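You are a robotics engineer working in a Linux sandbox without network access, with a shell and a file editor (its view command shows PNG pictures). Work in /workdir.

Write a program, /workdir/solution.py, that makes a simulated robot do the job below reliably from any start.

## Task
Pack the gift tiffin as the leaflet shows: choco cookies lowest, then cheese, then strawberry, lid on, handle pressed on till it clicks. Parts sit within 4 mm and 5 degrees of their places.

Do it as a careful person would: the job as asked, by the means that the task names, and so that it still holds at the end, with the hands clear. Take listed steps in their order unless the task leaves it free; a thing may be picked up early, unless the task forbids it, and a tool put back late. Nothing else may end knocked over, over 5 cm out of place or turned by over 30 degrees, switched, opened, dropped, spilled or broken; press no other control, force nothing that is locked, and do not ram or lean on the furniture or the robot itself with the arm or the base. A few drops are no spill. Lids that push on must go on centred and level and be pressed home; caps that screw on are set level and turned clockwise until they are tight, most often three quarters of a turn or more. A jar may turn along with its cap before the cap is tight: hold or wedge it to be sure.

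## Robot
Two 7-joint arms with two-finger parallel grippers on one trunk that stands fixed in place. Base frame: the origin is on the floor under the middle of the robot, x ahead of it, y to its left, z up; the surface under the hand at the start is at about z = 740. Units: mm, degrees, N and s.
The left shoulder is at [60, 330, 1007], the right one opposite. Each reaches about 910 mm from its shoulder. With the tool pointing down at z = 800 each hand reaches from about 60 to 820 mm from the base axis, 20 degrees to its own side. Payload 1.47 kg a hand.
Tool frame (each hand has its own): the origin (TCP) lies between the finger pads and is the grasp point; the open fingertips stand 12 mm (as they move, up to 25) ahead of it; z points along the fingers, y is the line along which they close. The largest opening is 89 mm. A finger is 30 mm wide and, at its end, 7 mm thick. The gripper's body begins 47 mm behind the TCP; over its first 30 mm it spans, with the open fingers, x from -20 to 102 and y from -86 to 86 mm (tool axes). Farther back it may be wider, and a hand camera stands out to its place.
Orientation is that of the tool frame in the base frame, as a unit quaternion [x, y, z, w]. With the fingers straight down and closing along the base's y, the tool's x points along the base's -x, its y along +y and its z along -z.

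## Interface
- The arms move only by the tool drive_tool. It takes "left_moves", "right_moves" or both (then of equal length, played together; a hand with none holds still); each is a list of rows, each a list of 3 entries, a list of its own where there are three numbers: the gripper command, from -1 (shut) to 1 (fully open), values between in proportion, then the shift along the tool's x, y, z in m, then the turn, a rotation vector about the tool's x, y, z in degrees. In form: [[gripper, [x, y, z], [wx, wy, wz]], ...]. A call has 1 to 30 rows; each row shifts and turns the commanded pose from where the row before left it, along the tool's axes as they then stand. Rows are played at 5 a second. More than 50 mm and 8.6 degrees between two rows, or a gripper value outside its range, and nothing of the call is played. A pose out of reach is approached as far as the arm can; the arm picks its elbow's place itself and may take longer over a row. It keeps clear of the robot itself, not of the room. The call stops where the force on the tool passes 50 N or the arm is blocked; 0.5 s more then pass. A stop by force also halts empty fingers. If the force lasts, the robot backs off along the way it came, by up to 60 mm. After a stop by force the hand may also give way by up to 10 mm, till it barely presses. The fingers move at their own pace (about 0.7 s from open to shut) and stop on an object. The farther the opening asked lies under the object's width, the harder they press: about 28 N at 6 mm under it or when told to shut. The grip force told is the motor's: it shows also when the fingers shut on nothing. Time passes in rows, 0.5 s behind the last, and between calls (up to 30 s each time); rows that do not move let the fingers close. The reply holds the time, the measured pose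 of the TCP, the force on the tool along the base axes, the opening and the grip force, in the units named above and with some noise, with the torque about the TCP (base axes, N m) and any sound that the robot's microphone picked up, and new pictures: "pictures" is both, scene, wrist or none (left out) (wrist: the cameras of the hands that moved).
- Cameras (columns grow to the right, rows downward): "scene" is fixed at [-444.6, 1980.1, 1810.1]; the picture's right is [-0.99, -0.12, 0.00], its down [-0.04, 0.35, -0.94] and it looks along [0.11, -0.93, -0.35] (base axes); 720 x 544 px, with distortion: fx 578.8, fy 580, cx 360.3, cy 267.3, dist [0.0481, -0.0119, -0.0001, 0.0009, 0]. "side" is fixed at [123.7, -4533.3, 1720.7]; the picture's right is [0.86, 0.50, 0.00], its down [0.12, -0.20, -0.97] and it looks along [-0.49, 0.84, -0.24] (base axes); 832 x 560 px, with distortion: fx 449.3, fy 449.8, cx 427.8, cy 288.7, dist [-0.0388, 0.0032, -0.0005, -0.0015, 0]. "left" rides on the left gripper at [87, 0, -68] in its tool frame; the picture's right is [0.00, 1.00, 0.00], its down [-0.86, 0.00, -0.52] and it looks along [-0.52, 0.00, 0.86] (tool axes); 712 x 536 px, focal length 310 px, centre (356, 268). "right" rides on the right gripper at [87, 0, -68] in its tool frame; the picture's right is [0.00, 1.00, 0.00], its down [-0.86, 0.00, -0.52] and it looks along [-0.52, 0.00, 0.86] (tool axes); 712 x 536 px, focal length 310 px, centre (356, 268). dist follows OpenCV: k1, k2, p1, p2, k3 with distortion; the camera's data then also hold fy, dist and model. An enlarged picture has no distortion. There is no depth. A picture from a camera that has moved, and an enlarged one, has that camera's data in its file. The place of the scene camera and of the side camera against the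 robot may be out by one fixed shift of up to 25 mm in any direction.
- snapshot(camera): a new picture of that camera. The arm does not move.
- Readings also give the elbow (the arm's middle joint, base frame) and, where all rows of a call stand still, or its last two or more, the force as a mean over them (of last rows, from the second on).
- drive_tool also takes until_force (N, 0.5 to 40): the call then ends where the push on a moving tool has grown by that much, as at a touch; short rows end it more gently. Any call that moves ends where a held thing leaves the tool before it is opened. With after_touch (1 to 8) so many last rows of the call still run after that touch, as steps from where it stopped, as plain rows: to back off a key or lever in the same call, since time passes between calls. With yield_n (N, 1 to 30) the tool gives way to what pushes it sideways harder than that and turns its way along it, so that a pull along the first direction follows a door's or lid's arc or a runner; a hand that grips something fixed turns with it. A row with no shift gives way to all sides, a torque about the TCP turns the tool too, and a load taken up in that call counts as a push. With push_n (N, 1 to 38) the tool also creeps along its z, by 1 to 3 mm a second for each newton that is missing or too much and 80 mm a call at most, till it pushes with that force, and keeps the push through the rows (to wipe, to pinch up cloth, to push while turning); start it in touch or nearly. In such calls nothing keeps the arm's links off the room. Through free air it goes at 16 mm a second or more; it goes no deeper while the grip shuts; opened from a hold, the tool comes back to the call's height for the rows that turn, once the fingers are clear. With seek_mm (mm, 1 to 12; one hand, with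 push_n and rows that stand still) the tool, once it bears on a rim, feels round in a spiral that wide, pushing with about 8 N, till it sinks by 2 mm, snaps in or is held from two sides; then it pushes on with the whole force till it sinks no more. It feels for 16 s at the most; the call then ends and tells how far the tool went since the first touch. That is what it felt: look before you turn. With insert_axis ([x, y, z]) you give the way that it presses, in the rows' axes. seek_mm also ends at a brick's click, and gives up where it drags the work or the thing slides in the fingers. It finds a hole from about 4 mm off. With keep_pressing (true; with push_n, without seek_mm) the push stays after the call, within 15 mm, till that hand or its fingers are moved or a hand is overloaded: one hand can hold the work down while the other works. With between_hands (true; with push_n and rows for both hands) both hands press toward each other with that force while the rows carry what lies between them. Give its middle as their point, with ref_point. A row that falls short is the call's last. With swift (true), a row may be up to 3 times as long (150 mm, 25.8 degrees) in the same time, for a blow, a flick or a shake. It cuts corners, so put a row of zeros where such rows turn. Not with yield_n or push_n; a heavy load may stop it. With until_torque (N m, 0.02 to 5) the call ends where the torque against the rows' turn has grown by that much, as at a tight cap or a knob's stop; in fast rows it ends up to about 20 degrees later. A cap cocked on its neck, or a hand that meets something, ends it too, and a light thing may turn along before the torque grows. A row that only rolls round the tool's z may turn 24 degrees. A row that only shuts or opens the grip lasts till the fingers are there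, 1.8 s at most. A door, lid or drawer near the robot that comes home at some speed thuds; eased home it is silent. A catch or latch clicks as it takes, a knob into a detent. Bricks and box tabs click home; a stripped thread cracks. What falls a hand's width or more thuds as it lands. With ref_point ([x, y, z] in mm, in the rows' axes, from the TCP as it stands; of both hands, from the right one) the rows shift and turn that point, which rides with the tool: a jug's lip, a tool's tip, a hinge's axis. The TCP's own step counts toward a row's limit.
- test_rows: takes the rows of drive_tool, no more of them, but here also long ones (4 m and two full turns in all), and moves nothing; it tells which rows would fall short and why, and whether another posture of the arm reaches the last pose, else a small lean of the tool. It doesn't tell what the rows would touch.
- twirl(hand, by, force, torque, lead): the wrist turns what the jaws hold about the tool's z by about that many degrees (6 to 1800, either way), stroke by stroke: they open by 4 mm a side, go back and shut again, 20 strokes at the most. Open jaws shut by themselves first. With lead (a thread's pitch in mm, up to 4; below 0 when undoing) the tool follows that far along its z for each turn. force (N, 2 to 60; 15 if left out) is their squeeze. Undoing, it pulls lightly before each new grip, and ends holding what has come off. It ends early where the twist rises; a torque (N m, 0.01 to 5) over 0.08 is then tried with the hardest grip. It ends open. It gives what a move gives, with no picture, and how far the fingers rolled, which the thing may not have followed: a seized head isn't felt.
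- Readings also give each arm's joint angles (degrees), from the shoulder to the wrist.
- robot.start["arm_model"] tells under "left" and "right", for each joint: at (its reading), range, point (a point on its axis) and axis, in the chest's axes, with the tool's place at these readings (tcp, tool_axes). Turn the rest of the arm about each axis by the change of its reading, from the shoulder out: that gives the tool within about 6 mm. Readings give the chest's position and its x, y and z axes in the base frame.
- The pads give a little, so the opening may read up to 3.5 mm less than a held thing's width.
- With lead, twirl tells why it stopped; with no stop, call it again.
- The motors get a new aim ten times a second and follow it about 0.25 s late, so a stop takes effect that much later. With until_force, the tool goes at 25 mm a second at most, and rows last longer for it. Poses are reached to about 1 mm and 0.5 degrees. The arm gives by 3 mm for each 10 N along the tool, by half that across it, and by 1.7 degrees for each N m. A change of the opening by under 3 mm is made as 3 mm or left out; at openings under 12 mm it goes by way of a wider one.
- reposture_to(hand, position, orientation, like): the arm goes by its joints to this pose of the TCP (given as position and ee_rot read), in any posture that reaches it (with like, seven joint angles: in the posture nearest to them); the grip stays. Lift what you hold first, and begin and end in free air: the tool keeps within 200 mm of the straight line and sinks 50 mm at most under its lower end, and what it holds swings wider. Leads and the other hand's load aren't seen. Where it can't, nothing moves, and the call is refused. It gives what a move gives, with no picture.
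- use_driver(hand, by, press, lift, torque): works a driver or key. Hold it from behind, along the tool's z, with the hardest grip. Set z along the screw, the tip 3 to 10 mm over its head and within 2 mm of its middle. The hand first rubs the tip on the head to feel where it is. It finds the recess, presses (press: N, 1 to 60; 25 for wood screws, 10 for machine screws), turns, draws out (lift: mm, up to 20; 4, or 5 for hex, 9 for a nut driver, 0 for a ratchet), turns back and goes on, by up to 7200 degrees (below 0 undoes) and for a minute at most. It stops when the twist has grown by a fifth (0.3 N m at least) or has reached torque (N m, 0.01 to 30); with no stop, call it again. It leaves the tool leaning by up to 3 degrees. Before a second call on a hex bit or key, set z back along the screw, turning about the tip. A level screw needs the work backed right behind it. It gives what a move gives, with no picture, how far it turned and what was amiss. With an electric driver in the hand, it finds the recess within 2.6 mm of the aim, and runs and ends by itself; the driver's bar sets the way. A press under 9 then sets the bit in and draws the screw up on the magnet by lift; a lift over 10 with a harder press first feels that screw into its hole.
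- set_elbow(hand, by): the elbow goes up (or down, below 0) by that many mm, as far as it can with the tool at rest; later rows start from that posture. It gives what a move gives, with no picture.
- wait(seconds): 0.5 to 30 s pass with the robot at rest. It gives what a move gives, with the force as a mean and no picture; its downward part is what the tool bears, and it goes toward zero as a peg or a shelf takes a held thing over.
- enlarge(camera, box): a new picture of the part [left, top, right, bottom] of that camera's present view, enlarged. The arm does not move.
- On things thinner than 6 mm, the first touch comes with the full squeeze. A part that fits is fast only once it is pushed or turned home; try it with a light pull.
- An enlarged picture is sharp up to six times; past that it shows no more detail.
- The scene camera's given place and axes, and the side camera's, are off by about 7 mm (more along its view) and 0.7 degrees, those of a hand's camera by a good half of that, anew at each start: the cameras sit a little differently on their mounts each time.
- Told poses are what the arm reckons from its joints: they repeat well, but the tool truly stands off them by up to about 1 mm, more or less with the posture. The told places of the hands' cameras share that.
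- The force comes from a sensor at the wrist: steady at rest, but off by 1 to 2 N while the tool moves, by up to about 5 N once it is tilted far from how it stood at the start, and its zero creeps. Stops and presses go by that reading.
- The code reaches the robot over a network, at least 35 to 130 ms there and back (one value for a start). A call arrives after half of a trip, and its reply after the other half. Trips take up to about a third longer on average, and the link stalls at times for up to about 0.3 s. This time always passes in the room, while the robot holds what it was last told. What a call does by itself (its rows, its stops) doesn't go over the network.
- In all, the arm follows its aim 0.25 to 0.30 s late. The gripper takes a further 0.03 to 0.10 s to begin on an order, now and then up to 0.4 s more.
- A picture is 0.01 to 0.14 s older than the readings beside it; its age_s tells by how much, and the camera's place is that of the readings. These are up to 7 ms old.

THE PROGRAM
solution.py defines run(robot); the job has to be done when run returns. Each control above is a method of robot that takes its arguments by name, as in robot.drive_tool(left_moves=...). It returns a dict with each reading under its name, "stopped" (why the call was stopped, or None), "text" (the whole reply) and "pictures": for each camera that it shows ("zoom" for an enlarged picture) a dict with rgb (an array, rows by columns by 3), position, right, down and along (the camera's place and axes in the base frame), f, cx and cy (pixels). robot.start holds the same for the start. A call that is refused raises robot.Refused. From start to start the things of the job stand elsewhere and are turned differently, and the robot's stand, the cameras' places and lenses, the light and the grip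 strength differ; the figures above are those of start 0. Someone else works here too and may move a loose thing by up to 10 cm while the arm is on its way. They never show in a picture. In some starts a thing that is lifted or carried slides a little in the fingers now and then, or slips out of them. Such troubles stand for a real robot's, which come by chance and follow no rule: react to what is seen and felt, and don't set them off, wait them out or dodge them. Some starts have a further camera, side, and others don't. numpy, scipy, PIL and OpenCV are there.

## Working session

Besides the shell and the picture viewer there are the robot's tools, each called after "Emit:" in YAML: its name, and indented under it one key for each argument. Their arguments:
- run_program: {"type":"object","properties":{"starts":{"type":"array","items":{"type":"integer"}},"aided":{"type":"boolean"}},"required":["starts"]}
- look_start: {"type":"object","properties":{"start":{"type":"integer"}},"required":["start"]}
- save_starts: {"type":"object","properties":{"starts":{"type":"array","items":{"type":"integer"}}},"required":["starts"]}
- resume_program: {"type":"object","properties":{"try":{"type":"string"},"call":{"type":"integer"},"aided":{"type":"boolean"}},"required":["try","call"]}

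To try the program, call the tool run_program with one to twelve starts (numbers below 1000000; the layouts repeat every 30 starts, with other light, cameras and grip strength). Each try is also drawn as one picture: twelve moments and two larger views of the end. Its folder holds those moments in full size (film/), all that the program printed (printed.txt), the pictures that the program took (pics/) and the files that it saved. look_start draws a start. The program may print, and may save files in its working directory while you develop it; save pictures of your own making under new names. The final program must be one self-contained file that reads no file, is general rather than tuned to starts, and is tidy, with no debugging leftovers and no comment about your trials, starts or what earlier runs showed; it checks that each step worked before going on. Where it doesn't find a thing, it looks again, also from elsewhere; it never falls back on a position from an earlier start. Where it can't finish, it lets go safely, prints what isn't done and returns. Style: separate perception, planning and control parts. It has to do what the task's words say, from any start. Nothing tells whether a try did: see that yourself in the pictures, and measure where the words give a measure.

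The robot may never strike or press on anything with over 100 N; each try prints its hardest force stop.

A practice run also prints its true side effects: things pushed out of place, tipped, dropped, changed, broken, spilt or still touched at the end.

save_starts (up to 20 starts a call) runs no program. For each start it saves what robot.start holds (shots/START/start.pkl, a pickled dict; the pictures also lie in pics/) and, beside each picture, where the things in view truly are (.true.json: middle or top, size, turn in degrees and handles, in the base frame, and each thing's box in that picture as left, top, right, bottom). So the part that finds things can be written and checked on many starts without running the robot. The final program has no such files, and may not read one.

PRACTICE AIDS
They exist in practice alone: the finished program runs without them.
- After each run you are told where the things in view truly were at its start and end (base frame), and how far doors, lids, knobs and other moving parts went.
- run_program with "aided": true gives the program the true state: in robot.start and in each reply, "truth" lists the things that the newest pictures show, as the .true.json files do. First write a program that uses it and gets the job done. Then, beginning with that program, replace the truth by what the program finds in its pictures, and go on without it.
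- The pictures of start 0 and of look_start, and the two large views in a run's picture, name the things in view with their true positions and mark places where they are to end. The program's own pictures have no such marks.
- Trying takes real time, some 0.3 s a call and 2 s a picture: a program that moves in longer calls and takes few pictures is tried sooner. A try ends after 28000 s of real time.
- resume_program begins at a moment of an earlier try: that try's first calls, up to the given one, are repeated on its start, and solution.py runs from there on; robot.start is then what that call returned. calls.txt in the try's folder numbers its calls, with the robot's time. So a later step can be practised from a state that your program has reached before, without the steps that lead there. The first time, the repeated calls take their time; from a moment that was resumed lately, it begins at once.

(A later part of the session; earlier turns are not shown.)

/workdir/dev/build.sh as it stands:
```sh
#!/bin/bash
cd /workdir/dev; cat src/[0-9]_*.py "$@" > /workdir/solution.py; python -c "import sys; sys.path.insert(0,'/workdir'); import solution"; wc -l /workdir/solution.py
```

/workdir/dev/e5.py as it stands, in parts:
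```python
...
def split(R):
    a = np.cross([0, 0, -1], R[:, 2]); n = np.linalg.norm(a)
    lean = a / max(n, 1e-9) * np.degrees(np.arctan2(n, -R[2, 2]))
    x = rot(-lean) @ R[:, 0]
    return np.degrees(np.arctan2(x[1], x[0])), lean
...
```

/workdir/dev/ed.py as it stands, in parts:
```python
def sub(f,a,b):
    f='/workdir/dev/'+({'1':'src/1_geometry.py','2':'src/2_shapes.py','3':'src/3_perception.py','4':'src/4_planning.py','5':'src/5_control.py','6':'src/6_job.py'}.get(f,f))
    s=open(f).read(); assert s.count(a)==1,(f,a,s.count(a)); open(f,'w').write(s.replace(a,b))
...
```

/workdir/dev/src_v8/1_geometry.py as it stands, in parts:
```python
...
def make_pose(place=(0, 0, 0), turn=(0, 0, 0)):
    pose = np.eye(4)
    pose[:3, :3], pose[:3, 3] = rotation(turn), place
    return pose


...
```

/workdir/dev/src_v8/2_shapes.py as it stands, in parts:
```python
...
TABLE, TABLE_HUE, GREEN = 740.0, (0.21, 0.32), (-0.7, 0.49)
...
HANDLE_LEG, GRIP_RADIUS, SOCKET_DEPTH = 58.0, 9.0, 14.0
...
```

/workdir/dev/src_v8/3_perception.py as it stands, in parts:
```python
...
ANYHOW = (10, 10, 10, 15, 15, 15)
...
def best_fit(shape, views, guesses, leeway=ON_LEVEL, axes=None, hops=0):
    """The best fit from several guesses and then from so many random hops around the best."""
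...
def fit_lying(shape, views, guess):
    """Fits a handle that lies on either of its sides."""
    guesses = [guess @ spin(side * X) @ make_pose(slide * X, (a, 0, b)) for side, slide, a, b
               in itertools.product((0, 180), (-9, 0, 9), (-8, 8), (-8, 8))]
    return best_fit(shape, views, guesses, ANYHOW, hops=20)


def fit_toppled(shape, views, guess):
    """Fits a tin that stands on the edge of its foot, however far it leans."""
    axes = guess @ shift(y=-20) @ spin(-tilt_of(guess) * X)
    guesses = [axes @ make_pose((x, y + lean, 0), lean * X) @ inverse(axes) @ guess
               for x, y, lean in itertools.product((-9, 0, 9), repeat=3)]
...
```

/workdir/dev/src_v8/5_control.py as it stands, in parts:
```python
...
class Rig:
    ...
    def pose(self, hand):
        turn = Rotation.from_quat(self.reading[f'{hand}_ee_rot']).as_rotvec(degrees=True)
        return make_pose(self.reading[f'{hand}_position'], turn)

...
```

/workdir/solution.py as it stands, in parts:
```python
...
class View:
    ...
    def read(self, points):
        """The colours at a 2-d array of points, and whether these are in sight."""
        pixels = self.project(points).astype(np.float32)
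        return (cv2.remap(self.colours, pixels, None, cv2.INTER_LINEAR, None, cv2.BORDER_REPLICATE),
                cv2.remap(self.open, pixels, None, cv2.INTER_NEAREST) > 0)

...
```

```bash
cd /workdir/dev; python - <<'E'
from ed import *
sub('3','''    """Fits a handle that lies on either of its sides."""
''','''    """Fits a handle that lies on either of its sides, no lower than the table lets it."""
''')
sub('3','''               in itertools.product((0, 180), (-9, 0, 9), (-8, 8), (-8, 8))]
    return best_fit(shape, views, guesses, ANYHOW, hops=20)
''','''               in itertools.product((0, 180), (-9, 0, 9), (-8, 8), (-8, 8))]
    fit = best_fit(shape, views, guesses, ANYHOW, hops=20)
    sunk, sight = TABLE + GRIP_RADIUS - fit.pose[2, 3], views[0].eye - fit.pose[:3, 3]
    if sunk < 0.5:
        return fit
    raised = make_pose(sight * sunk / sight[2]) @ fit.pose
    return best_fit(shape, views, [raised], (10, 10, 0, 15, 15, 15), hops=10)
''')
E
cat src/5_control.py; cat regress.py
```

```text
# ======================================================================================
# Control
# ======================================================================================

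class Rig:
    """The two arms with their grippers and cameras."""

    def __init__(self, robot):
        self.robot, self.reading = robot, robot.start
        self.aim = {hand: self.pose(hand) for hand in HANDS}
        self.asked = dict.fromkeys(HANDS, FULL_OPENING)
        self.cameras, self.clicks = {}, 0
        for hand in HANDS:
            told = inverse(self.pose(hand)) @ told_pose(robot.start['pictures'][hand])
            self.cameras[hand] = Camera(hand, told, mount=CAMERA_IN_TOOL)

    def pose(self, hand):
        turn = Rotation.from_quat(self.reading[f'{hand}_ee_rot']).as_rotvec(degrees=True)
        return make_pose(self.reading[f'{hand}_position'], turn)

    def joints(self, hand):
        return self.reading[f'{hand}_joint angles']

    def opening(self, hand):
        return self.reading[f'{hand}_grip_width']

    def force(self, hand):
        return np.array(self.reading[f'{hand}_wrist_force'])

    def call(self, control, **arguments):
        try:
            return getattr(self.robot, control)(**arguments)
        except self.robot.Refused as refusal:
            raise Trouble(f'the robot refused a call: {refusal}') from refusal

    def act(self, control, **arguments):
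        self.reading = self.call(control, **arguments)
        for line in self.reading['text'].splitlines():
            if line.startswith('heard'):
                self.clicks += line.count('snap') + line.count('click')

    def correct_aim(self, hand, free):
        """Keeps the aim in step with the robot's own; tells whether the hand fell short of it."""
        error, push = inverse(self.aim[hand]) @ self.pose(hand), abs(self.force(hand)[2])
        gap = np.linalg.norm(error[:3, 3])
        short = gap > 12 + push or np.linalg.norm(turn_of(error)) > 5
        share = 1 if self.reading['stopped'] or short or (gap > 5 and push < 3) else 0.3 * free
        self.aim[hand] = self.aim[hand] @ make_pose(share * error[:3, 3], share * turn_of(error))
        return short

    def play(self, tracks, **options):
        """Drives the hands through poses, one for each row. Tells whether a touch ended it."""
        length = max(map(len, tracks.values()))
        for begin in range(0, length, 30):
            rows = {}
            for hand, poses in tracks.items():
                poses = (poses + poses[-1:] * length)[begin:min(begin + 30, length)]
                steps = [inverse(a) @ b for a, b in itertools.pairwise([self.aim[hand], *poses])]
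                order = float(2 * self.asked[hand] / FULL_OPENING - 1)
                rows[f'{hand}_moves'] = [[order, (step[:3, 3] / 1000).round(6).tolist(),
                                          turn_of(step).round(4).tolist()] for step in steps]
                self.aim[hand] = poses[-1]
            self.act('drive_tool', **rows, **options)
            stopped = self.reading['stopped']
            short = any([self.correct_aim(hand, free=not options) for hand in tracks])
            if stopped and 'as much as was asked' in stopped:
                return True
            if stopped or short:
                raise Trouble(stopped or 'an arm fell short of its goal')
        return False

    def glide(self, routes, step=40.0, **options):
        """Moves hands through their lists of waypoints and lets them come to rest."""
        tracks = {}
        for hand, waypoints in routes.items():
            roll = SIDES[hand] * self.joints(hand)[6]
            tracks[hand] = []
            for start, goal in itertools.pairwise([self.aim[hand], *waypoints]):
                if not np.allclose(start, goal, atol=1e-3):
                    poses, roll = track(hand, start, goal, roll, step)
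                    tracks[hand] += poses
            tracks[hand] += waypoints[-1:] * 2
        return self.play(tracks, **options)

    def feel(self, hand, *waypoints, force=5.0, step=5.0):
        """Moves a hand slowly and stops at a touch; tells whether there was one."""
        return self.glide({hand: waypoints}, step, until_force=force)

    def grip(self, hand, opening):
        before, self.asked[hand] = self.opening(hand), opening
        for _ in range(3):
            self.play({hand: [self.aim[hand]] * 4})
            if abs(self.opening(hand) - before) > 1:
                break

    def press(self, hand, force):
        """Pushes down from a touch, bit by bit, up to a force or a click, and eases off again."""
        clicks, touch = self.clicks, self.pose(hand)
        for _ in range(24):
            sideways, missing = self.force(hand)[:2], force - self.force(hand)[2]
            if missing < 1.5 or self.clicks > clicks or distance(self.pose(hand), touch) > 9:
                break
            goal = shift(*0.4 * sideways, -np.clip(0.35 * missing, 0.6, 2)) @ self.aim[hand]
            self.play({hand: [goal] * 3}, until_force=20)
        self.glide({hand: [self.pose(hand)]}, 3)

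    def seek(self, hand):
        """Feels round under a light push till what the hand holds sinks onto its pegs."""
        rows = {f'{hand}_moves': [[-1, [0, 0, 0], [0, 0, 0]]] * 5}
        self.act('drive_tool', **rows, push_n=10, seek_mm=4,
                 insert_axis=(-self.aim[hand][2, :3]).tolist())
        self.aim[hand] = self.pose(hand)

    def unwind(self, hand, limit):
        """Brings the elbow back up where it has swung round the shoulder by more than a limit."""
        pose = self.aim[hand]
        if abs(self.joints(hand)[0] - upright_posture(hand, pose)[0]) < limit:
            return
        aloft = drawn_in(hand, at_height(pose, max(1060, pose[2, 3])))
        self.glide({hand: [aloft]})
        with suppress(Trouble):
            self.act('reposture_to', hand=hand, position=aloft[:3, 3].tolist(),
                     orientation=Rotation.from_matrix(aloft[:3, :3]).as_quat().tolist(),
                     like=upright_posture(hand, aloft).tolist())
        self.aim[hand] = self.pose(hand)
        self.glide({hand: [pose]})

    def picture(self, hand):
        return self.call('snapshot', camera=hand)['pictures'][hand]

    def view(self, picture, hand):
        return View(picture, self.cameras[hand], self.opening(hand))

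    def look(self, hand, at=None):
        """A view from a hand's camera: the whole picture, or enlarged around some points."""
        if at is None:
            picture = self.picture(hand)
        else:
            whole = self.robot.start['pictures'][hand]
            size = np.array(whole['rgb'].shape[1::-1])
            local = transform(inverse(self.pose(hand) @ self.cameras[hand].mount), at)
            pixels = size / 2 + whole['f'] * local[:, :2] / local[:, 2:]
            half = size / 2 * np.clip(1.25 * (np.ptp(pixels, axis=0) / size).max(), 0.17, 0.9)
            middle = np.clip((pixels.min(axis=0) + pixels.max(axis=0)) / 2, half, size - half)
            box = np.r_[middle - half, middle + half].astype(int).tolist()
            picture = self.call('enlarge', camera=hand, box=box)['pictures']['zoom']
        return self.view(picture, hand)


"""regress.py RUN [starts]: replays recorded runs through solution sources and compares the calls."""
import sys, glob, os, io, contextlib
os.environ['OMP_NUM_THREADS']='1'; os.environ['OPENBLAS_NUM_THREADS']='1'
RUN = int(sys.argv[1])
exec(''.join(open(f).read() for f in sorted(glob.glob('/workdir/dev/src/[0-9]_*.py'))))
from rl import load, starts
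def flat(x):
    if isinstance(x,dict): return [v for k in sorted(x) for v in flat(x[k])]
    if isinstance(x,(list,tuple)): return [v for y in x for v in flat(y)]
    return [] if isinstance(x,str) else [float(x)]
class Fake:
    class Refused(Exception): pass
    def __init__(s,R): s.R,s.n,s.start,s.worst=R,0,R[0][2],0
    def __getattr__(s,name):
        def call(**k):
            s.n+=1; n,a,r=s.R[s.n]
            if n!=name or len(flat(a))!=len(flat(k)): raise SystemExit(f'diverged at {s.n} {n} {name}')
            s.worst=max([s.worst,*np.abs(np.subtract(flat(a),flat(k)))])
            if isinstance(r,str): raise s.Refused(r)
            return r
        return call
def one(s):
    cv2.setNumThreads(1); F=Fake(load(RUN,s)); o=io.StringIO(); e=''
    try:
        with contextlib.redirect_stdout(o): run(F)
    except SystemExit as x: e=str(x)
    return f'{s}: {F.n}/{len(F.R)-1} worst {F.worst:.4f} {e} {o.getvalue().splitlines()[-1][:20] if o.getvalue() else ""}'
from multiprocessing import Pool
with Pool(2,maxtasksperchild=1) as p: print(*p.map(one,list(map(int,sys.argv[2:])) or starts(RUN),1),sep='\n')
```

```bash
cd /workdir/dev; ./build.sh; cp -r src src_v9; python - <<'E'
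import ast,re,collections
s=open('/workdir/solution.py').read(); t=ast.parse(s)
words=collections.Counter(re.findall(r'[A-Za-z_]\w*',s))
names=set()
for n in ast.walk(t):
    if isinstance(n,(ast.FunctionDef,ast.ClassDef)): names.add(n.name)
    elif isinstance(n,ast.Name) and isinstance(n.ctx,ast.Store): names.add(n.id)
    elif isinstance(n,ast.alias): names.add((n.asname or n.name).split('.')[0])
    elif isinstance(n,ast.Attribute) and isinstance(n.ctx,ast.Store): names.add(n.attr)
print('once:',[n for n in names if words[n]<2])
for f in ast.walk(t):
    if isinstance(f,ast.FunctionDef):
        st={n.id for n in ast.walk(f) if isinstance(n,ast.Name) and isinstance(n.ctx,ast.Store)}|{a.arg for a in f.args.args}
        ld={n.id for n in ast.walk(f) if isinstance(n,ast.Name) and isinstance(n.ctx,ast.Load)}
        u=st-ld-{'_','self'}
        if u: print(f.name,u)
E
awk 'length>100' /workdir/solution.py; grep -n "open(\|pickle\|imwrite\|truth\|start [0-9]\|trial" /workdir/solution.py
```

```text
1930 /workdir/solution.py
once: ['__post_init__', 'run']
```

Emit:
run_program:
  starts: [143,144,145,146,147,148,149,150,151,152,153,165]

```text
start 143: the program ran to its end; ended at 593 s after 259 calls; force stops 0; side effects: none; picture: runs/047_start143/film.png
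truly, at the start (base frame, mm): tiffin carrier frame middle [442.0, 240.0, 820.0], turned -10.0 degrees; enamel tin middle [469.0, 433.0, 762.0], turned 65.0 degrees; choco cookie stack middle [578.0, 88.0, 754.0], turned 177.0 degrees; enamel tin middle [637.0, 553.0, 762.0], turned -91.0 degrees; cheese cookie stack middle [340.0, 1.0, 754.0], turned 1.0 degrees; enamel tin middle [451.0, 630.0, 762.0], turned 141.0 degrees; strawberry cookie stack middle [625.0, 371.0, 754.0], turned -152.0 degrees; enamel lid middle [617.0, 235.0, 756.0], turned 114.0 degrees; carrying handle middle [462.0, -2.0, 748.0], turned -174.0 degrees; handle rest middle [570.0, -50.0, 752.0], turned -90.0 degrees
truly, at the end (base frame, mm): tiffin carrier frame middle [442.0, 240.0, 820.0], turned -11.0 degrees; enamel tin middle [443.0, 239.0, 767.0], turned -11.0 degrees; choco cookie stack middle [442.0, 239.0, 766.0], turned -151.0 degrees; enamel tin middle [443.0, 240.0, 809.0], turned 169.0 degrees; cheese cookie stack middle [443.0, 240.0, 808.0], turned -6.0 degrees; enamel tin middle [443.0, 240.0, 851.0], turned 169.0 degrees; strawberry cookie stack middle [441.0, 240.0, 850.0], turned 144.0 degrees; enamel lid middle [442.0, 240.0, 884.0], turned 139.0 degrees; carrying handle middle [442.0, 240.0, 921.0], turned 169.0 degrees
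The tiffin is packed and its handle has clicked.

start 144: the program ran to its end; ended at 614 s after 275 calls; force stops 0; side effects: none; picture: runs/047_start144/film.png
truly, at the start (base frame, mm): tiffin carrier frame middle [499.0, 57.0, 820.0], turned 164.0 degrees; enamel tin middle [480.0, 313.0, 762.0], turned 160.0 degrees; choco cookie stack middle [441.0, -334.0, 754.0], turned 18.0 degrees; enamel tin middle [415.0, 537.0, 762.0], turned -106.0 degrees; cheese cookie stack middle [367.0, 23.0, 754.0], turned -109.0 degrees; enamel tin middle [613.0, 623.0, 762.0], turned -131.0 degrees; strawberry cookie stack middle [512.0, -177.0, 754.0], turned -159.0 degrees; enamel lid middle [664.0, 106.0, 756.0], turned -88.0 degrees; carrying handle middle [700.0, -108.0, 754.0], turned 172.0 degrees; handle rest middle [633.0, -208.0, 752.0], turned -107.0 degrees; tiffin leaflet middle [854.0, 162.0, 873.0], turned -91.0 degrees
truly, at the end (base frame, mm): tiffin carrier frame middle [500.0, 56.0, 820.0], turned 163.0 degrees; enamel tin middle [500.0, 56.0, 767.0], turned 164.0 degrees; choco cookie stack middle [501.0, 57.0, 766.0], turned 28.0 degrees; enamel tin middle [501.0, 56.0, 809.0], turned 163.0 degrees; cheese cookie stack middle [500.0, 57.0, 808.0], turned -42.0 degrees; enamel tin middle [500.0, 56.0, 851.0], turned 163.0 degrees; strawberry cookie stack middle [499.0, 57.0, 850.0], turned -141.0 degrees; enamel lid middle [500.0, 56.0, 884.0], turned -90.0 degrees; carrying handle middle [500.0, 56.0, 921.0], turned 163.0 degrees
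The tiffin is packed and its handle has clicked.

start 145: the program ran to its end; ended at 621 s after 268 calls; force stops 0; side effects: none; picture: runs/047_start145/film.png
truly, at the start (base frame, mm): tiffin carrier frame middle [574.0, 254.0, 820.0], turned -180.0 degrees; enamel tin middle [462.0, 429.0, 762.0], turned 13.0 degrees; choco cookie stack middle [474.0, -69.0, 754.0], turned 160.0 degrees; enamel tin middle [627.0, 404.0, 762.0], turned 102.0 degrees; cheese cookie stack middle [396.0, 36.0, 754.0], turned -53.0 degrees; enamel tin middle [541.0, 684.0, 762.0], turned -176.0 degrees; strawberry cookie stack middle [419.0, 233.0, 754.0], turned 61.0 degrees; enamel lid middle [573.0, 87.0, 756.0], turned 163.0 degrees; carrying handle middle [703.0, -142.0, 760.0], turned -27.0 degrees; handle rest middle [685.0, -115.0, 752.0], turned -104.0 degrees
truly, at the end (base frame, mm): tiffin carrier frame middle [575.0, 254.0, 820.0], turned -179.0 degrees; enamel tin middle [575.0, 254.0, 809.0], turned 1.0 degrees; choco cookie stack middle [575.0, 255.0, 766.0], turned 173.0 degrees; enamel tin middle [574.0, 254.0, 767.0], turned -179.0 degrees; cheese cookie stack middle [574.0, 254.0, 808.0], turned -47.0 degrees; enamel tin middle [576.0, 254.0, 851.0], turned -179.0 degrees; strawberry cookie stack middle [575.0, 254.0, 850.0], turned 162.0 degrees; enamel lid middle [575.0, 254.0, 884.0], turned -176.0 degrees; carrying handle middle [575.0, 254.0, 921.0], turned -179.0 degrees
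Trying again with the strawberry cookies: the strawberry cookies had moved
The tiffin is packed and its handle has clicked.

start 146: the program ran to its end; ended at 558 s after 250 calls; force stops 0; side effects: none; picture: runs/047_start146/film.png
truly, at the start (base frame, mm): tiffin carrier frame middle [556.0, 244.0, 820.0], turned -37.0 degrees; enamel tin middle [499.0, 502.0, 762.0], turned -59.0 degrees; choco cookie stack middle [340.0, -59.0, 754.0], turned 104.0 degrees; enamel tin middle [379.0, 222.0, 762.0], turned 105.0 degrees; cheese cookie stack middle [442.0, -256.0, 754.0], turned 56.0 degrees; enamel tin middle [642.0, 706.0, 762.0], turned -166.0 degrees; strawberry cookie stack middle [458.0, 65.0, 754.0], turned 42.0 degrees; enamel lid middle [566.0, 83.0, 756.0], turned 92.0 degrees; carrying handle middle [662.0, -63.0, 748.0], turned 122.0 degrees; handle rest middle [570.0, -100.0, 752.0], turned -90.0 degrees
truly, at the end (base frame, mm): tiffin carrier frame middle [556.0, 244.0, 820.0], turned -37.0 degrees; enamel tin middle [557.0, 244.0, 809.0], turned -37.0 degrees; choco cookie stack middle [557.0, 244.0, 766.0], turned 144.0 degrees; enamel tin middle [557.0, 244.0, 767.0], turned 143.0 degrees; cheese cookie stack middle [556.0, 244.0, 808.0], turned 114.0 degrees; enamel tin middle [556.0, 244.0, 851.0], turned 143.0 degrees; strawberry cookie stack middle [556.0, 244.0, 850.0], turned 39.0 degrees; enamel lid middle [556.0, 244.0, 884.0], turned 112.0 degrees; carrying handle middle [556.0, 243.0, 921.0], turned 143.0 degrees
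The tiffin is packed and its handle has clicked.

start 147: the program ran to its end; ended at 694 s after 292 calls; force stops 0; side effects: none; picture: runs/047_start147/film.png
truly, at the start (base frame, mm): tiffin carrier frame middle [479.0, 55.0, 820.0], turned -49.0 degrees; enamel tin middle [282.0, 213.0, 762.0], turned -103.0 degrees; choco cookie stack middle [359.0, -94.0, 754.0], turned 29.0 degrees; enamel tin middle [342.0, 388.0, 762.0], turned 12.0 degrees; cheese cookie stack middle [318.0, -335.0, 754.0], turned -13.0 degrees; enamel tin middle [400.0, 558.0, 762.0], turned -137.0 degrees; strawberry cookie stack middle [323.0, 71.0, 754.0], turned 68.0 degrees; enamel lid middle [220.0, -193.0, 756.0], turned 71.0 degrees; carrying handle middle [542.0, -294.0, 760.0], turned -172.0 degrees; handle rest middle [513.0, -278.0, 752.0], turned -90.0 degrees; tiffin leaflet middle [725.0, 195.0, 873.0], turned -81.0 degrees
truly, at the end (base frame, mm): tiffin carrier frame middle [480.0, 55.0, 820.0], turned -50.0 degrees; enamel tin middle [480.0, 55.0, 767.0], turned -50.0 degrees; choco cookie stack middle [481.0, 54.0, 766.0], turned 56.0 degrees; enamel tin middle [480.0, 55.0, 809.0], turned -50.0 degrees; enamel tin middle [480.0, 55.0, 851.0], turned 130.0 degrees; strawberry cookie stack middle [480.0, 55.0, 850.0], turned 76.0 degrees; enamel lid middle [479.0, 56.0, 884.0], turned 104.0 degrees; carrying handle middle [480.0, 55.0, 921.0], turned 130.0 degrees; handle rest middle [513.0, -278.0, 752.0], turned -90.0 degrees
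Trying again with the tin: stopped in row 8 (left hand): the held thing left the tool; the commanded pose is now the measured one
Trying again with the tin: the tin had moved
The tiffin is packed and its handle has clicked.

start 148: the program ran to its end; ended at 712 s after 312 calls; force stops 0; side effects: none; picture: runs/047_start148/film.png
truly, at the start (base frame, mm): tiffin carrier frame middle [420.0, 217.0, 820.0], turned -20.0 degrees; enamel tin middle [301.0, 402.0, 762.0], turned 72.0 degrees; choco cookie stack middle [280.0, -139.0, 754.0], turned 169.0 degrees; enamel tin middle [497.0, 403.0, 762.0], turned 121.0 degrees; cheese cookie stack middle [283.0, 118.0, 754.0], turned -24.0 degrees; enamel tin middle [486.0, 640.0, 762.0], turned 97.0 degrees; strawberry cookie stack middle [302.0, 36.0, 754.0], turned 169.0 degrees; enamel lid middle [522.0, 32.0, 756.0], turned -44.0 degrees; carrying handle middle [362.0, -69.0, 748.0], turned 176.0 degrees; handle rest middle [470.0, -150.0, 752.0], turned -90.0 degrees; tiffin leaflet middle [721.0, 228.0, 873.0], turned -85.0 degrees
truly, at the end (base frame, mm): tiffin carrier frame middle [420.0, 217.0, 820.0], turned -20.0 degrees; enamel tin middle [421.0, 217.0, 809.0], turned -19.0 degrees; choco cookie stack middle [421.0, 217.0, 766.0], turned -84.0 degrees; enamel tin middle [420.0, 217.0, 767.0], turned 161.0 degrees; cheese cookie stack middle [419.0, 217.0, 808.0], turned 29.0 degrees; enamel tin middle [420.0, 217.0, 851.0], turned -20.0 degrees; strawberry cookie stack middle [418.0, 217.0, 850.0], turned -158.0 degrees; enamel lid middle [420.0, 217.0, 884.0], turned -30.0 degrees; carrying handle middle [420.0, 217.0, 921.0], turned 160.0 degrees
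Trying again with the tin: stopped in row 12 (left hand): the held thing left the tool; the commanded pose is now the measured one
Trying again with the handle: stopped in row 8 (left hand): the held thing left the tool; the commanded pose is now the measured one
The tiffin is packed and its handle has clicked.

start 149: the program ran to its end; ended at 624 s after 274 calls; force stops 0; side effects: none; picture: runs/047_start149/film.png
truly, at the start (base frame, mm): tiffin carrier frame middle [527.0, 110.0, 820.0], turned 87.0 degrees; enamel tin middle [344.0, 301.0, 762.0], turned -19.0 degrees; choco cookie stack middle [455.0, -209.0, 754.0], turned -113.0 degrees; enamel tin middle [577.0, 304.0, 762.0], turned -101.0 degrees; cheese cookie stack middle [323.0, -279.0, 754.0], turned -176.0 degrees; enamel tin middle [600.0, 546.0, 762.0], turned 41.0 degrees; strawberry cookie stack middle [320.0, 44.0, 754.0], turned 148.0 degrees; enamel lid middle [493.0, -42.0, 756.0], turned 58.0 degrees; carrying handle middle [657.0, -273.0, 754.0], turned 142.0 degrees; tiffin leaflet middle [767.0, 78.0, 873.0], turned -87.0 degrees; handle rest middle [613.0, -250.0, 752.0], turned -82.0 degrees
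truly, at the end (base frame, mm): tiffin carrier frame middle [527.0, 110.0, 820.0], turned 87.0 degrees; enamel tin middle [527.0, 109.0, 809.0], turned -93.0 degrees; choco cookie stack middle [528.0, 109.0, 766.0], turned -126.0 degrees; enamel tin middle [527.0, 109.0, 767.0], turned 87.0 degrees; cheese cookie stack middle [527.0, 110.0, 808.0], turned -164.0 degrees; enamel tin middle [527.0, 109.0, 851.0], turned -94.0 degrees; strawberry cookie stack middle [527.0, 109.0, 850.0], turned 125.0 degrees; enamel lid middle [527.0, 110.0, 884.0], turned 75.0 degrees; carrying handle middle [527.0, 110.0, 921.0], turned 86.0 degrees
Trying again with the tin: the tin had moved
The tiffin is packed and its handle has clicked.

start 150: the program ran to its end; ended at 575 s after 259 calls; force stops 0; side effects: none; picture: runs/047_start150/film.png
truly, at the start (base frame, mm): tiffin carrier frame middle [353.0, 150.0, 820.0], turned -178.0 degrees; enamel tin middle [490.0, 246.0, 762.0], turned 93.0 degrees; choco cookie stack middle [374.0, -258.0, 754.0], turned -168.0 degrees; enamel tin middle [558.0, 488.0, 762.0], turned 46.0 degrees; cheese cookie stack middle [367.0, -171.0, 754.0], turned 161.0 degrees; enamel tin middle [337.0, 336.0, 762.0], turned 41.0 degrees; strawberry cookie stack middle [561.0, -25.0, 754.0], turned -60.0 degrees; enamel lid middle [500.0, 93.0, 756.0], turned -177.0 degrees; carrying handle middle [508.0, -225.0, 756.0], turned -173.0 degrees; handle rest middle [541.0, -181.0, 752.0], turned -106.0 degrees
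truly, at the end (base frame, mm): tiffin carrier frame middle [355.0, 150.0, 820.0], turned -179.0 degrees; enamel tin middle [356.0, 151.0, 767.0], turned -179.0 degrees; choco cookie stack middle [356.0, 151.0, 766.0], turned -114.0 degrees; enamel tin middle [355.0, 150.0, 851.0], turned 1.0 degrees; cheese cookie stack middle [356.0, 151.0, 808.0], turned -174.0 degrees; enamel tin middle [356.0, 150.0, 809.0], turned 1.0 degrees; strawberry cookie stack middle [354.0, 150.0, 850.0], turned -27.0 degrees; enamel lid middle [354.0, 151.0, 884.0], turned -179.0 degrees; carrying handle middle [355.0, 150.0, 921.0], turned -179.0 degrees
The tiffin is packed and its handle has clicked.

start 151: the program ran to its end; ended at 608 s after 276 calls; force stops 0; side effects: none; picture: runs/047_start151/film.png
truly, at the start (base frame, mm): tiffin carrier frame middle [436.0, 354.0, 820.0], turned 24.0 degrees; enamel tin middle [288.0, 139.0, 762.0], turned 45.0 degrees; choco cookie stack middle [545.0, 97.0, 754.0], turned 30.0 degrees; enamel tin middle [430.0, 544.0, 762.0], turned -64.0 degrees; cheese cookie stack middle [390.0, -72.0, 754.0], turned 65.0 degrees; enamel tin middle [248.0, 486.0, 762.0], turned -146.0 degrees; strawberry cookie stack middle [580.0, -80.0, 754.0], turned -25.0 degrees; enamel lid middle [442.0, 82.0, 756.0], turned 86.0 degrees; carrying handle middle [255.0, -120.0, 748.0], turned 40.0 degrees; tiffin leaflet middle [731.0, 279.0, 873.0], turned -86.0 degrees; handle rest middle [470.0, -100.0, 752.0], turned -90.0 degrees
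truly, at the end (base frame, mm): tiffin carrier frame middle [437.0, 354.0, 820.0], turned 24.0 degrees; enamel tin middle [437.0, 355.0, 851.0], turned 24.0 degrees; choco cookie stack middle [436.0, 354.0, 766.0], turned 48.0 degrees; enamel tin middle [437.0, 354.0, 767.0], turned -156.0 degrees; cheese cookie stack middle [435.0, 355.0, 808.0], turned 53.0 degrees; enamel tin middle [437.0, 354.0, 809.0], turned -156.0 degrees; strawberry cookie stack middle [435.0, 355.0, 850.0], turned 20.0 degrees; enamel lid middle [436.0, 354.0, 884.0], turned 120.0 degrees; carrying handle middle [437.0, 354.0, 921.0], turned -156.0 degrees
The tiffin is packed and its handle has clicked.

start 152: the program ran to its end; ended at 602 s after 265 calls; force stops 0; side effects: none; picture: runs/047_start152/film.png
truly, at the start (base frame, mm): tiffin carrier frame middle [331.0, 136.0, 820.0], turned 144.0 degrees; enamel tin middle [288.0, 320.0, 762.0], turned -57.0 degrees; choco cookie stack middle [331.0, -155.0, 754.0], turned 14.0 degrees; enamel tin middle [546.0, 323.0, 762.0], turned 85.0 degrees; cheese cookie stack middle [269.0, -250.0, 754.0], turned -39.0 degrees; enamel tin middle [554.0, 469.0, 762.0], turned 9.0 degrees; strawberry cookie stack middle [254.0, -51.0, 754.0], turned -65.0 degrees; enamel lid middle [362.0, -50.0, 756.0], turned 76.0 degrees; carrying handle middle [472.0, -314.0, 756.0], turned 10.0 degrees; tiffin leaflet middle [657.0, 11.0, 873.0], turned -91.0 degrees; handle rest middle [484.0, -220.0, 752.0], turned -76.0 degrees
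truly, at the end (base frame, mm): tiffin carrier frame middle [331.0, 135.0, 820.0], turned 144.0 degrees; enamel tin middle [332.0, 135.0, 767.0], turned -36.0 degrees; choco cookie stack middle [332.0, 136.0, 766.0], turned 21.0 degrees; enamel tin middle [332.0, 135.0, 809.0], turned -36.0 degrees; cheese cookie stack middle [331.0, 136.0, 808.0], turned 33.0 degrees; enamel tin middle [331.0, 136.0, 851.0], turned -36.0 degrees; strawberry cookie stack middle [330.0, 137.0, 850.0], turned -70.0 degrees; enamel lid middle [331.0, 136.0, 884.0], turned 91.0 degrees; carrying handle middle [331.0, 135.0, 921.0], turned 145.0 degrees
The tiffin is packed and its handle has clicked.

start 153: the program ran to its end; ended at 771 s after 324 calls; force stops 0; side effects: none; picture: runs/047_start153/film.png
truly, at the start (base frame, mm): tiffin carrier frame middle [463.0, 148.0, 820.0], turned -90.0 degrees; enamel tin middle [301.0, 222.0, 762.0], turned 104.0 degrees; choco cookie stack middle [290.0, 17.0, 754.0], turned -56.0 degrees; enamel tin middle [327.0, 412.0, 762.0], turned -4.0 degrees; cheese cookie stack middle [362.0, -146.0, 754.0], turned -114.0 degrees; enamel tin middle [512.0, 503.0, 762.0], turned 46.0 degrees; strawberry cookie stack middle [236.0, -117.0, 754.0], turned -38.0 degrees; enamel lid middle [503.0, -29.0, 756.0], turned 40.0 degrees; carrying handle middle [574.0, -215.0, 748.0], turned -112.0 degrees; handle rest middle [470.0, -200.0, 752.0], turned -90.0 degrees; tiffin leaflet middle [726.0, 121.0, 873.0], turned -82.0 degrees
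truly, at the end (base frame, mm): tiffin carrier frame middle [464.0, 147.0, 820.0], turned -90.0 degrees; enamel tin middle [464.0, 147.0, 767.0], turned 90.0 degrees; choco cookie stack middle [463.0, 147.0, 766.0], turned -69.0 degrees; enamel tin middle [464.0, 147.0, 809.0], turned -90.0 degrees; cheese cookie stack middle [465.0, 147.0, 808.0], turned -118.0 degrees; enamel tin middle [464.0, 147.0, 851.0], turned -90.0 degrees; enamel lid middle [463.0, 147.0, 884.0], turned 71.0 degrees; carrying handle middle [464.0, 147.0, 921.0], turned -90.0 degrees
Trying again with the tin: the tin had moved
Trying again with the tin: stopped in row 12 (left hand): the held thing left the tool; the commanded pose is now the measured one
Trying again with the handle: stopped in row 4 (right hand): the held thing left the tool; the commanded pose is now the measured one
The tiffin is packed and its handle has clicked.

start 165: the program ran to its end; ended at 653 s after 291 calls; force stops 0; side effects: none; picture: runs/047_start165/film.png
truly, at the start (base frame, mm): tiffin carrier frame middle [427.0, -16.0, 820.0], turned -92.0 degrees; enamel tin middle [424.0, 266.0, 762.0], turned -76.0 degrees; choco cookie stack middle [559.0, -269.0, 754.0], turned 155.0 degrees; enamel tin middle [583.0, 274.0, 762.0], turned -101.0 degrees; cheese cookie stack middle [466.0, -221.0, 754.0], turned 12.0 degrees; enamel tin middle [564.0, 511.0, 762.0], turned 104.0 degrees; strawberry cookie stack middle [446.0, -344.0, 754.0], turned 91.0 degrees; enamel lid middle [642.0, 51.0, 756.0], turned 90.0 degrees; carrying handle middle [709.0, -192.0, 754.0], turned -82.0 degrees; handle rest middle [717.0, -142.0, 752.0], turned -75.0 degrees
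truly, at the end (base frame, mm): tiffin carrier frame middle [428.0, -17.0, 820.0], turned -92.0 degrees; enamel tin middle [428.0, -18.0, 767.0], turned -92.0 degrees; choco cookie stack middle [427.0, -18.0, 766.0], turned -154.0 degrees; enamel tin middle [428.0, -18.0, 809.0], turned 88.0 degrees; cheese cookie stack middle [429.0, -17.0, 808.0], turned 5.0 degrees; enamel tin middle [428.0, -18.0, 851.0], turned -92.0 degrees; strawberry cookie stack middle [428.0, -18.0, 850.0], turned 161.0 degrees; enamel lid middle [428.0, -17.0, 884.0], turned 69.0 degrees; carrying handle middle [428.0, -17.0, 921.0], turned 88.0 degrees
The tiffin is packed and its handle has clicked.
```

View /workdir/runs/047_start147/film.png

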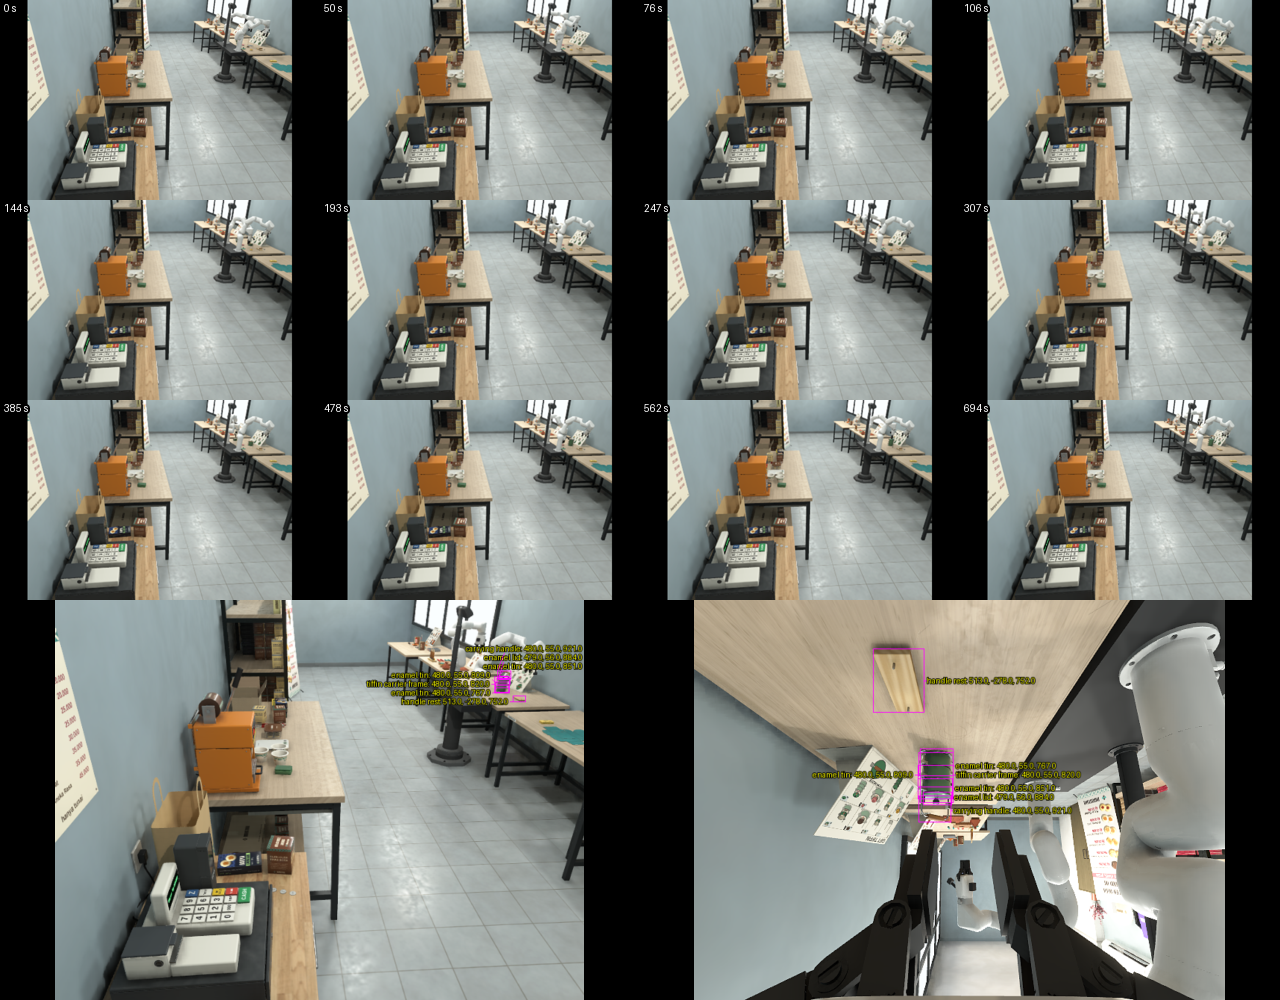

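View /workdir/runs/047_start153/film.png

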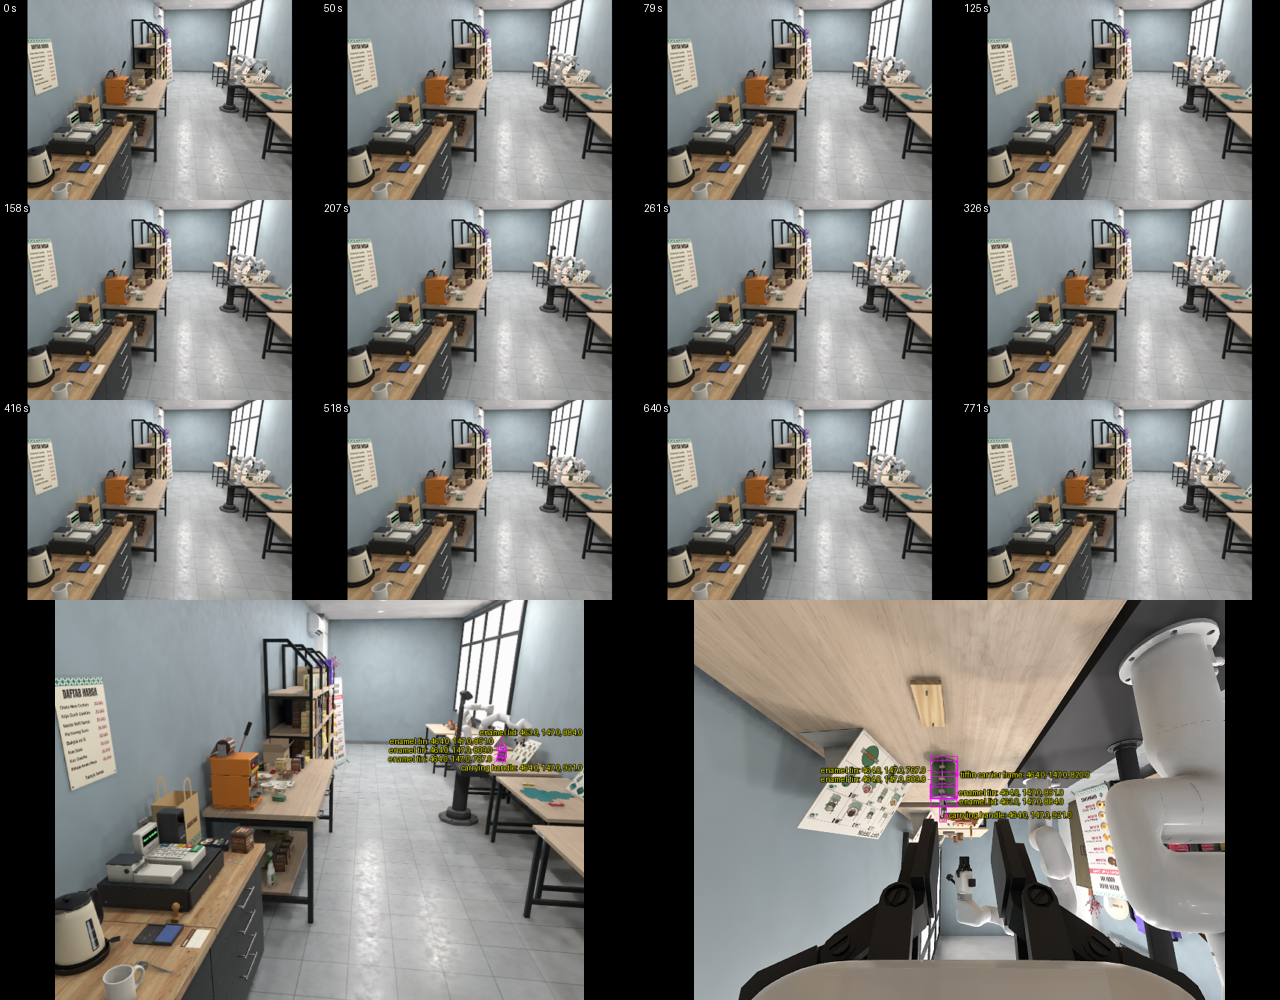

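```bash
cd /workdir/runs; ls 047_start147 047_start147/pics | head -120 | tr '\n' ' '; echo; for d in 047_start*; do echo "$d: $(grep -ci 'thud' $d/calls.txt) thud, $(grep -ci 'snap\b\|click' $d/calls.txt) click"; done; sed -n 1,8p 047_start147/calls.txt | cut -c1-200
```

```text
047_start147: calls.txt film film.png pics printed.txt solution.py  047_start147/pics: 000_left.json 000_left.png 000_right.json 000_right.png 000_scene.json 000_scene.png 000_side.json 000_side.png 003_left.json 003_left.png 005_right.json 005_right.png 007_left.json 007_left.png 008_right.json 008_right.png 011_left.json 011_left.png 012_right.json 012_right.png 014_left.json 014_left.png 015_right.json 015_right.png 018_left.json 018_left.png 019_right.json 019_right.png 027_zoom.json 027_zoom.png 030_zoom.json 030_zoom.png 032_left.json 032_left.png 035_left.json 035_left.png 040_left.json 040_left.png 044_left.json 044_left.png 058_zoom.json 058_zoom.png 061_zoom.json 061_zoom.png 063_left.json 063_left.png 066_left.json 066_left.png 071_left.json 071_left.png 074_left.json 074_left.png 084_left.json 084_left.png 087_zoom.json 087_zoom.png 090_zoom.json 090_zoom.png 092_left.json 092_left.png 095_left.json 095_left.png 104_left.json 104_left.png 106_left.json 106_left.png 112_zoom.json 112_zoom.png 114_zoom.json 114_zoom.png 117_left.json 117_left.png 119_left.json 119_left.png 124_left.json 124_left.png 127_left.json 127_left.png 140_zoom.json 140_zoom.png 142_zoom.json 142_zoom.png 146_right.json 146_right.png 148_right.json 148_right.png 153_right.json 153_right.png 156_right.json 156_right.png 165_right.json 165_right.png 170_zoom.json 170_zoom.png 172_zoom.json 172_zoom.png 175_left.json 175_left.png 178_left.json 178_left.png 182_left.json 182_left.png 184_left.json 184_left.png 187_left.json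 187_left.png 189_left.json 189_left.png 193_left.json 193_left.png 197_left.json 
047_start143: 0 thud, 0 click
047_start144: 0 thud, 0 click
047_start145: 0 thud, 0 click
047_start146: 0 thud, 0 click
047_start147: 0 thud, 0 click
047_start148: 0 thud, 0 click
047_start149: 0 thud, 0 click
047_start150: 0 thud, 0 click
047_start151: 0 thud, 0 click
047_start152: 0 thud, 0 click
047_start153: 0 thud, 0 click
047_start165: 0 thud, 0 click
1 1.5 s drive_tool
2 4.9 s drive_tool
3 5.0 s snapshot
4 5.1 s snapshot
5 8.8 s drive_tool
6 8.9 s snapshot
7 9.0 s snapshot
8 12.5 s drive_tool
```

```bash
cd /workdir/runs; python - <<'E'
import glob,cv2,numpy as np
rows=[]
for s in (147,153):
    fs=sorted(glob.glob(f'047_start{s}/pics/*_zoom.png'))[1::2]
    ims=[]
    for f in fs:
        im=cv2.resize(cv2.imread(f),(240,180),interpolation=cv2.INTER_AREA)
        cv2.putText(im,f'{s}:'+f.split('/')[-1][:3],(3,14),0,0.5,(0,0,255),1); ims.append(im)
    while len(ims)%6: ims.append(0*ims[0])
    rows+=[np.hstack(ims[i:i+6]) for i in range(0,len(ims),6)]
cv2.imwrite('/tmp/a.png',np.vstack(rows))
E
```

```text
(no output)
```

View /tmp/a.png

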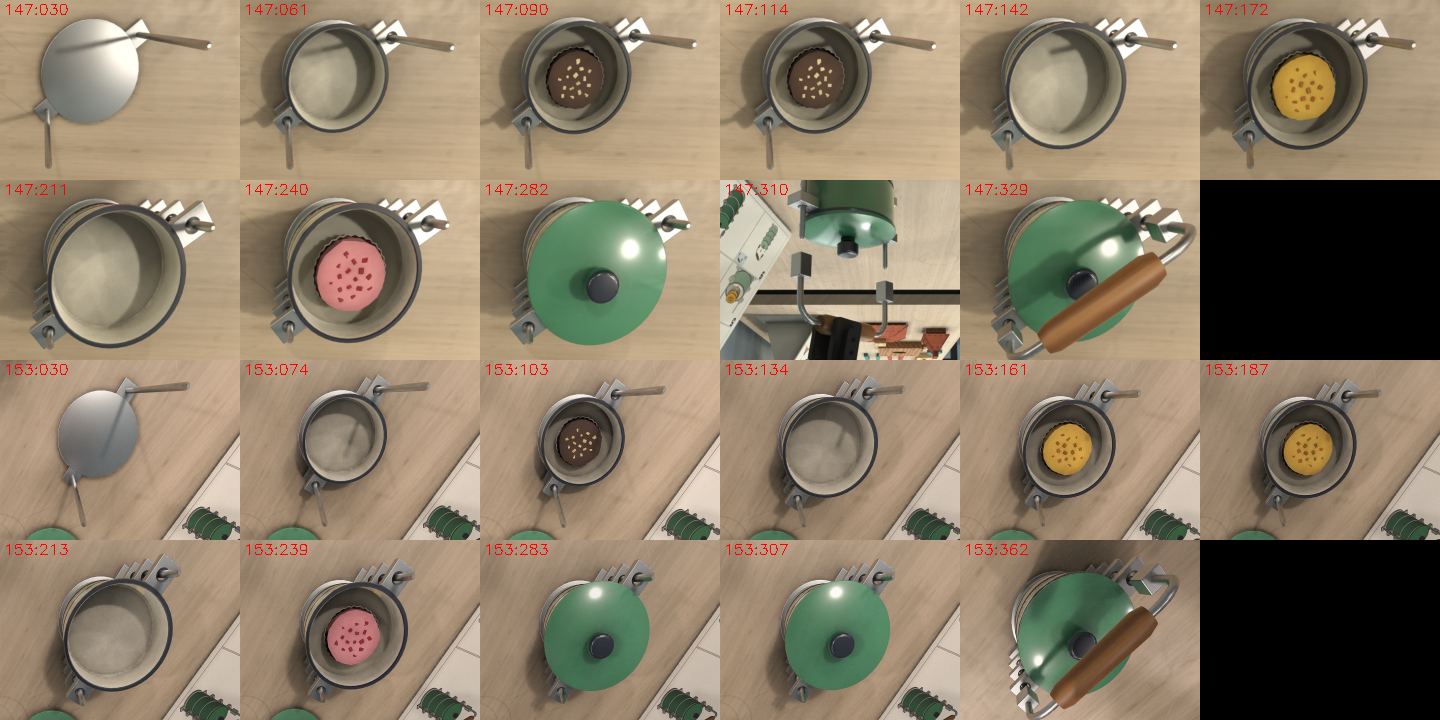

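```bash
cp /workdir/solution.py /workdir/dev/solution_clean_047.py
```

```text
(no output)
```

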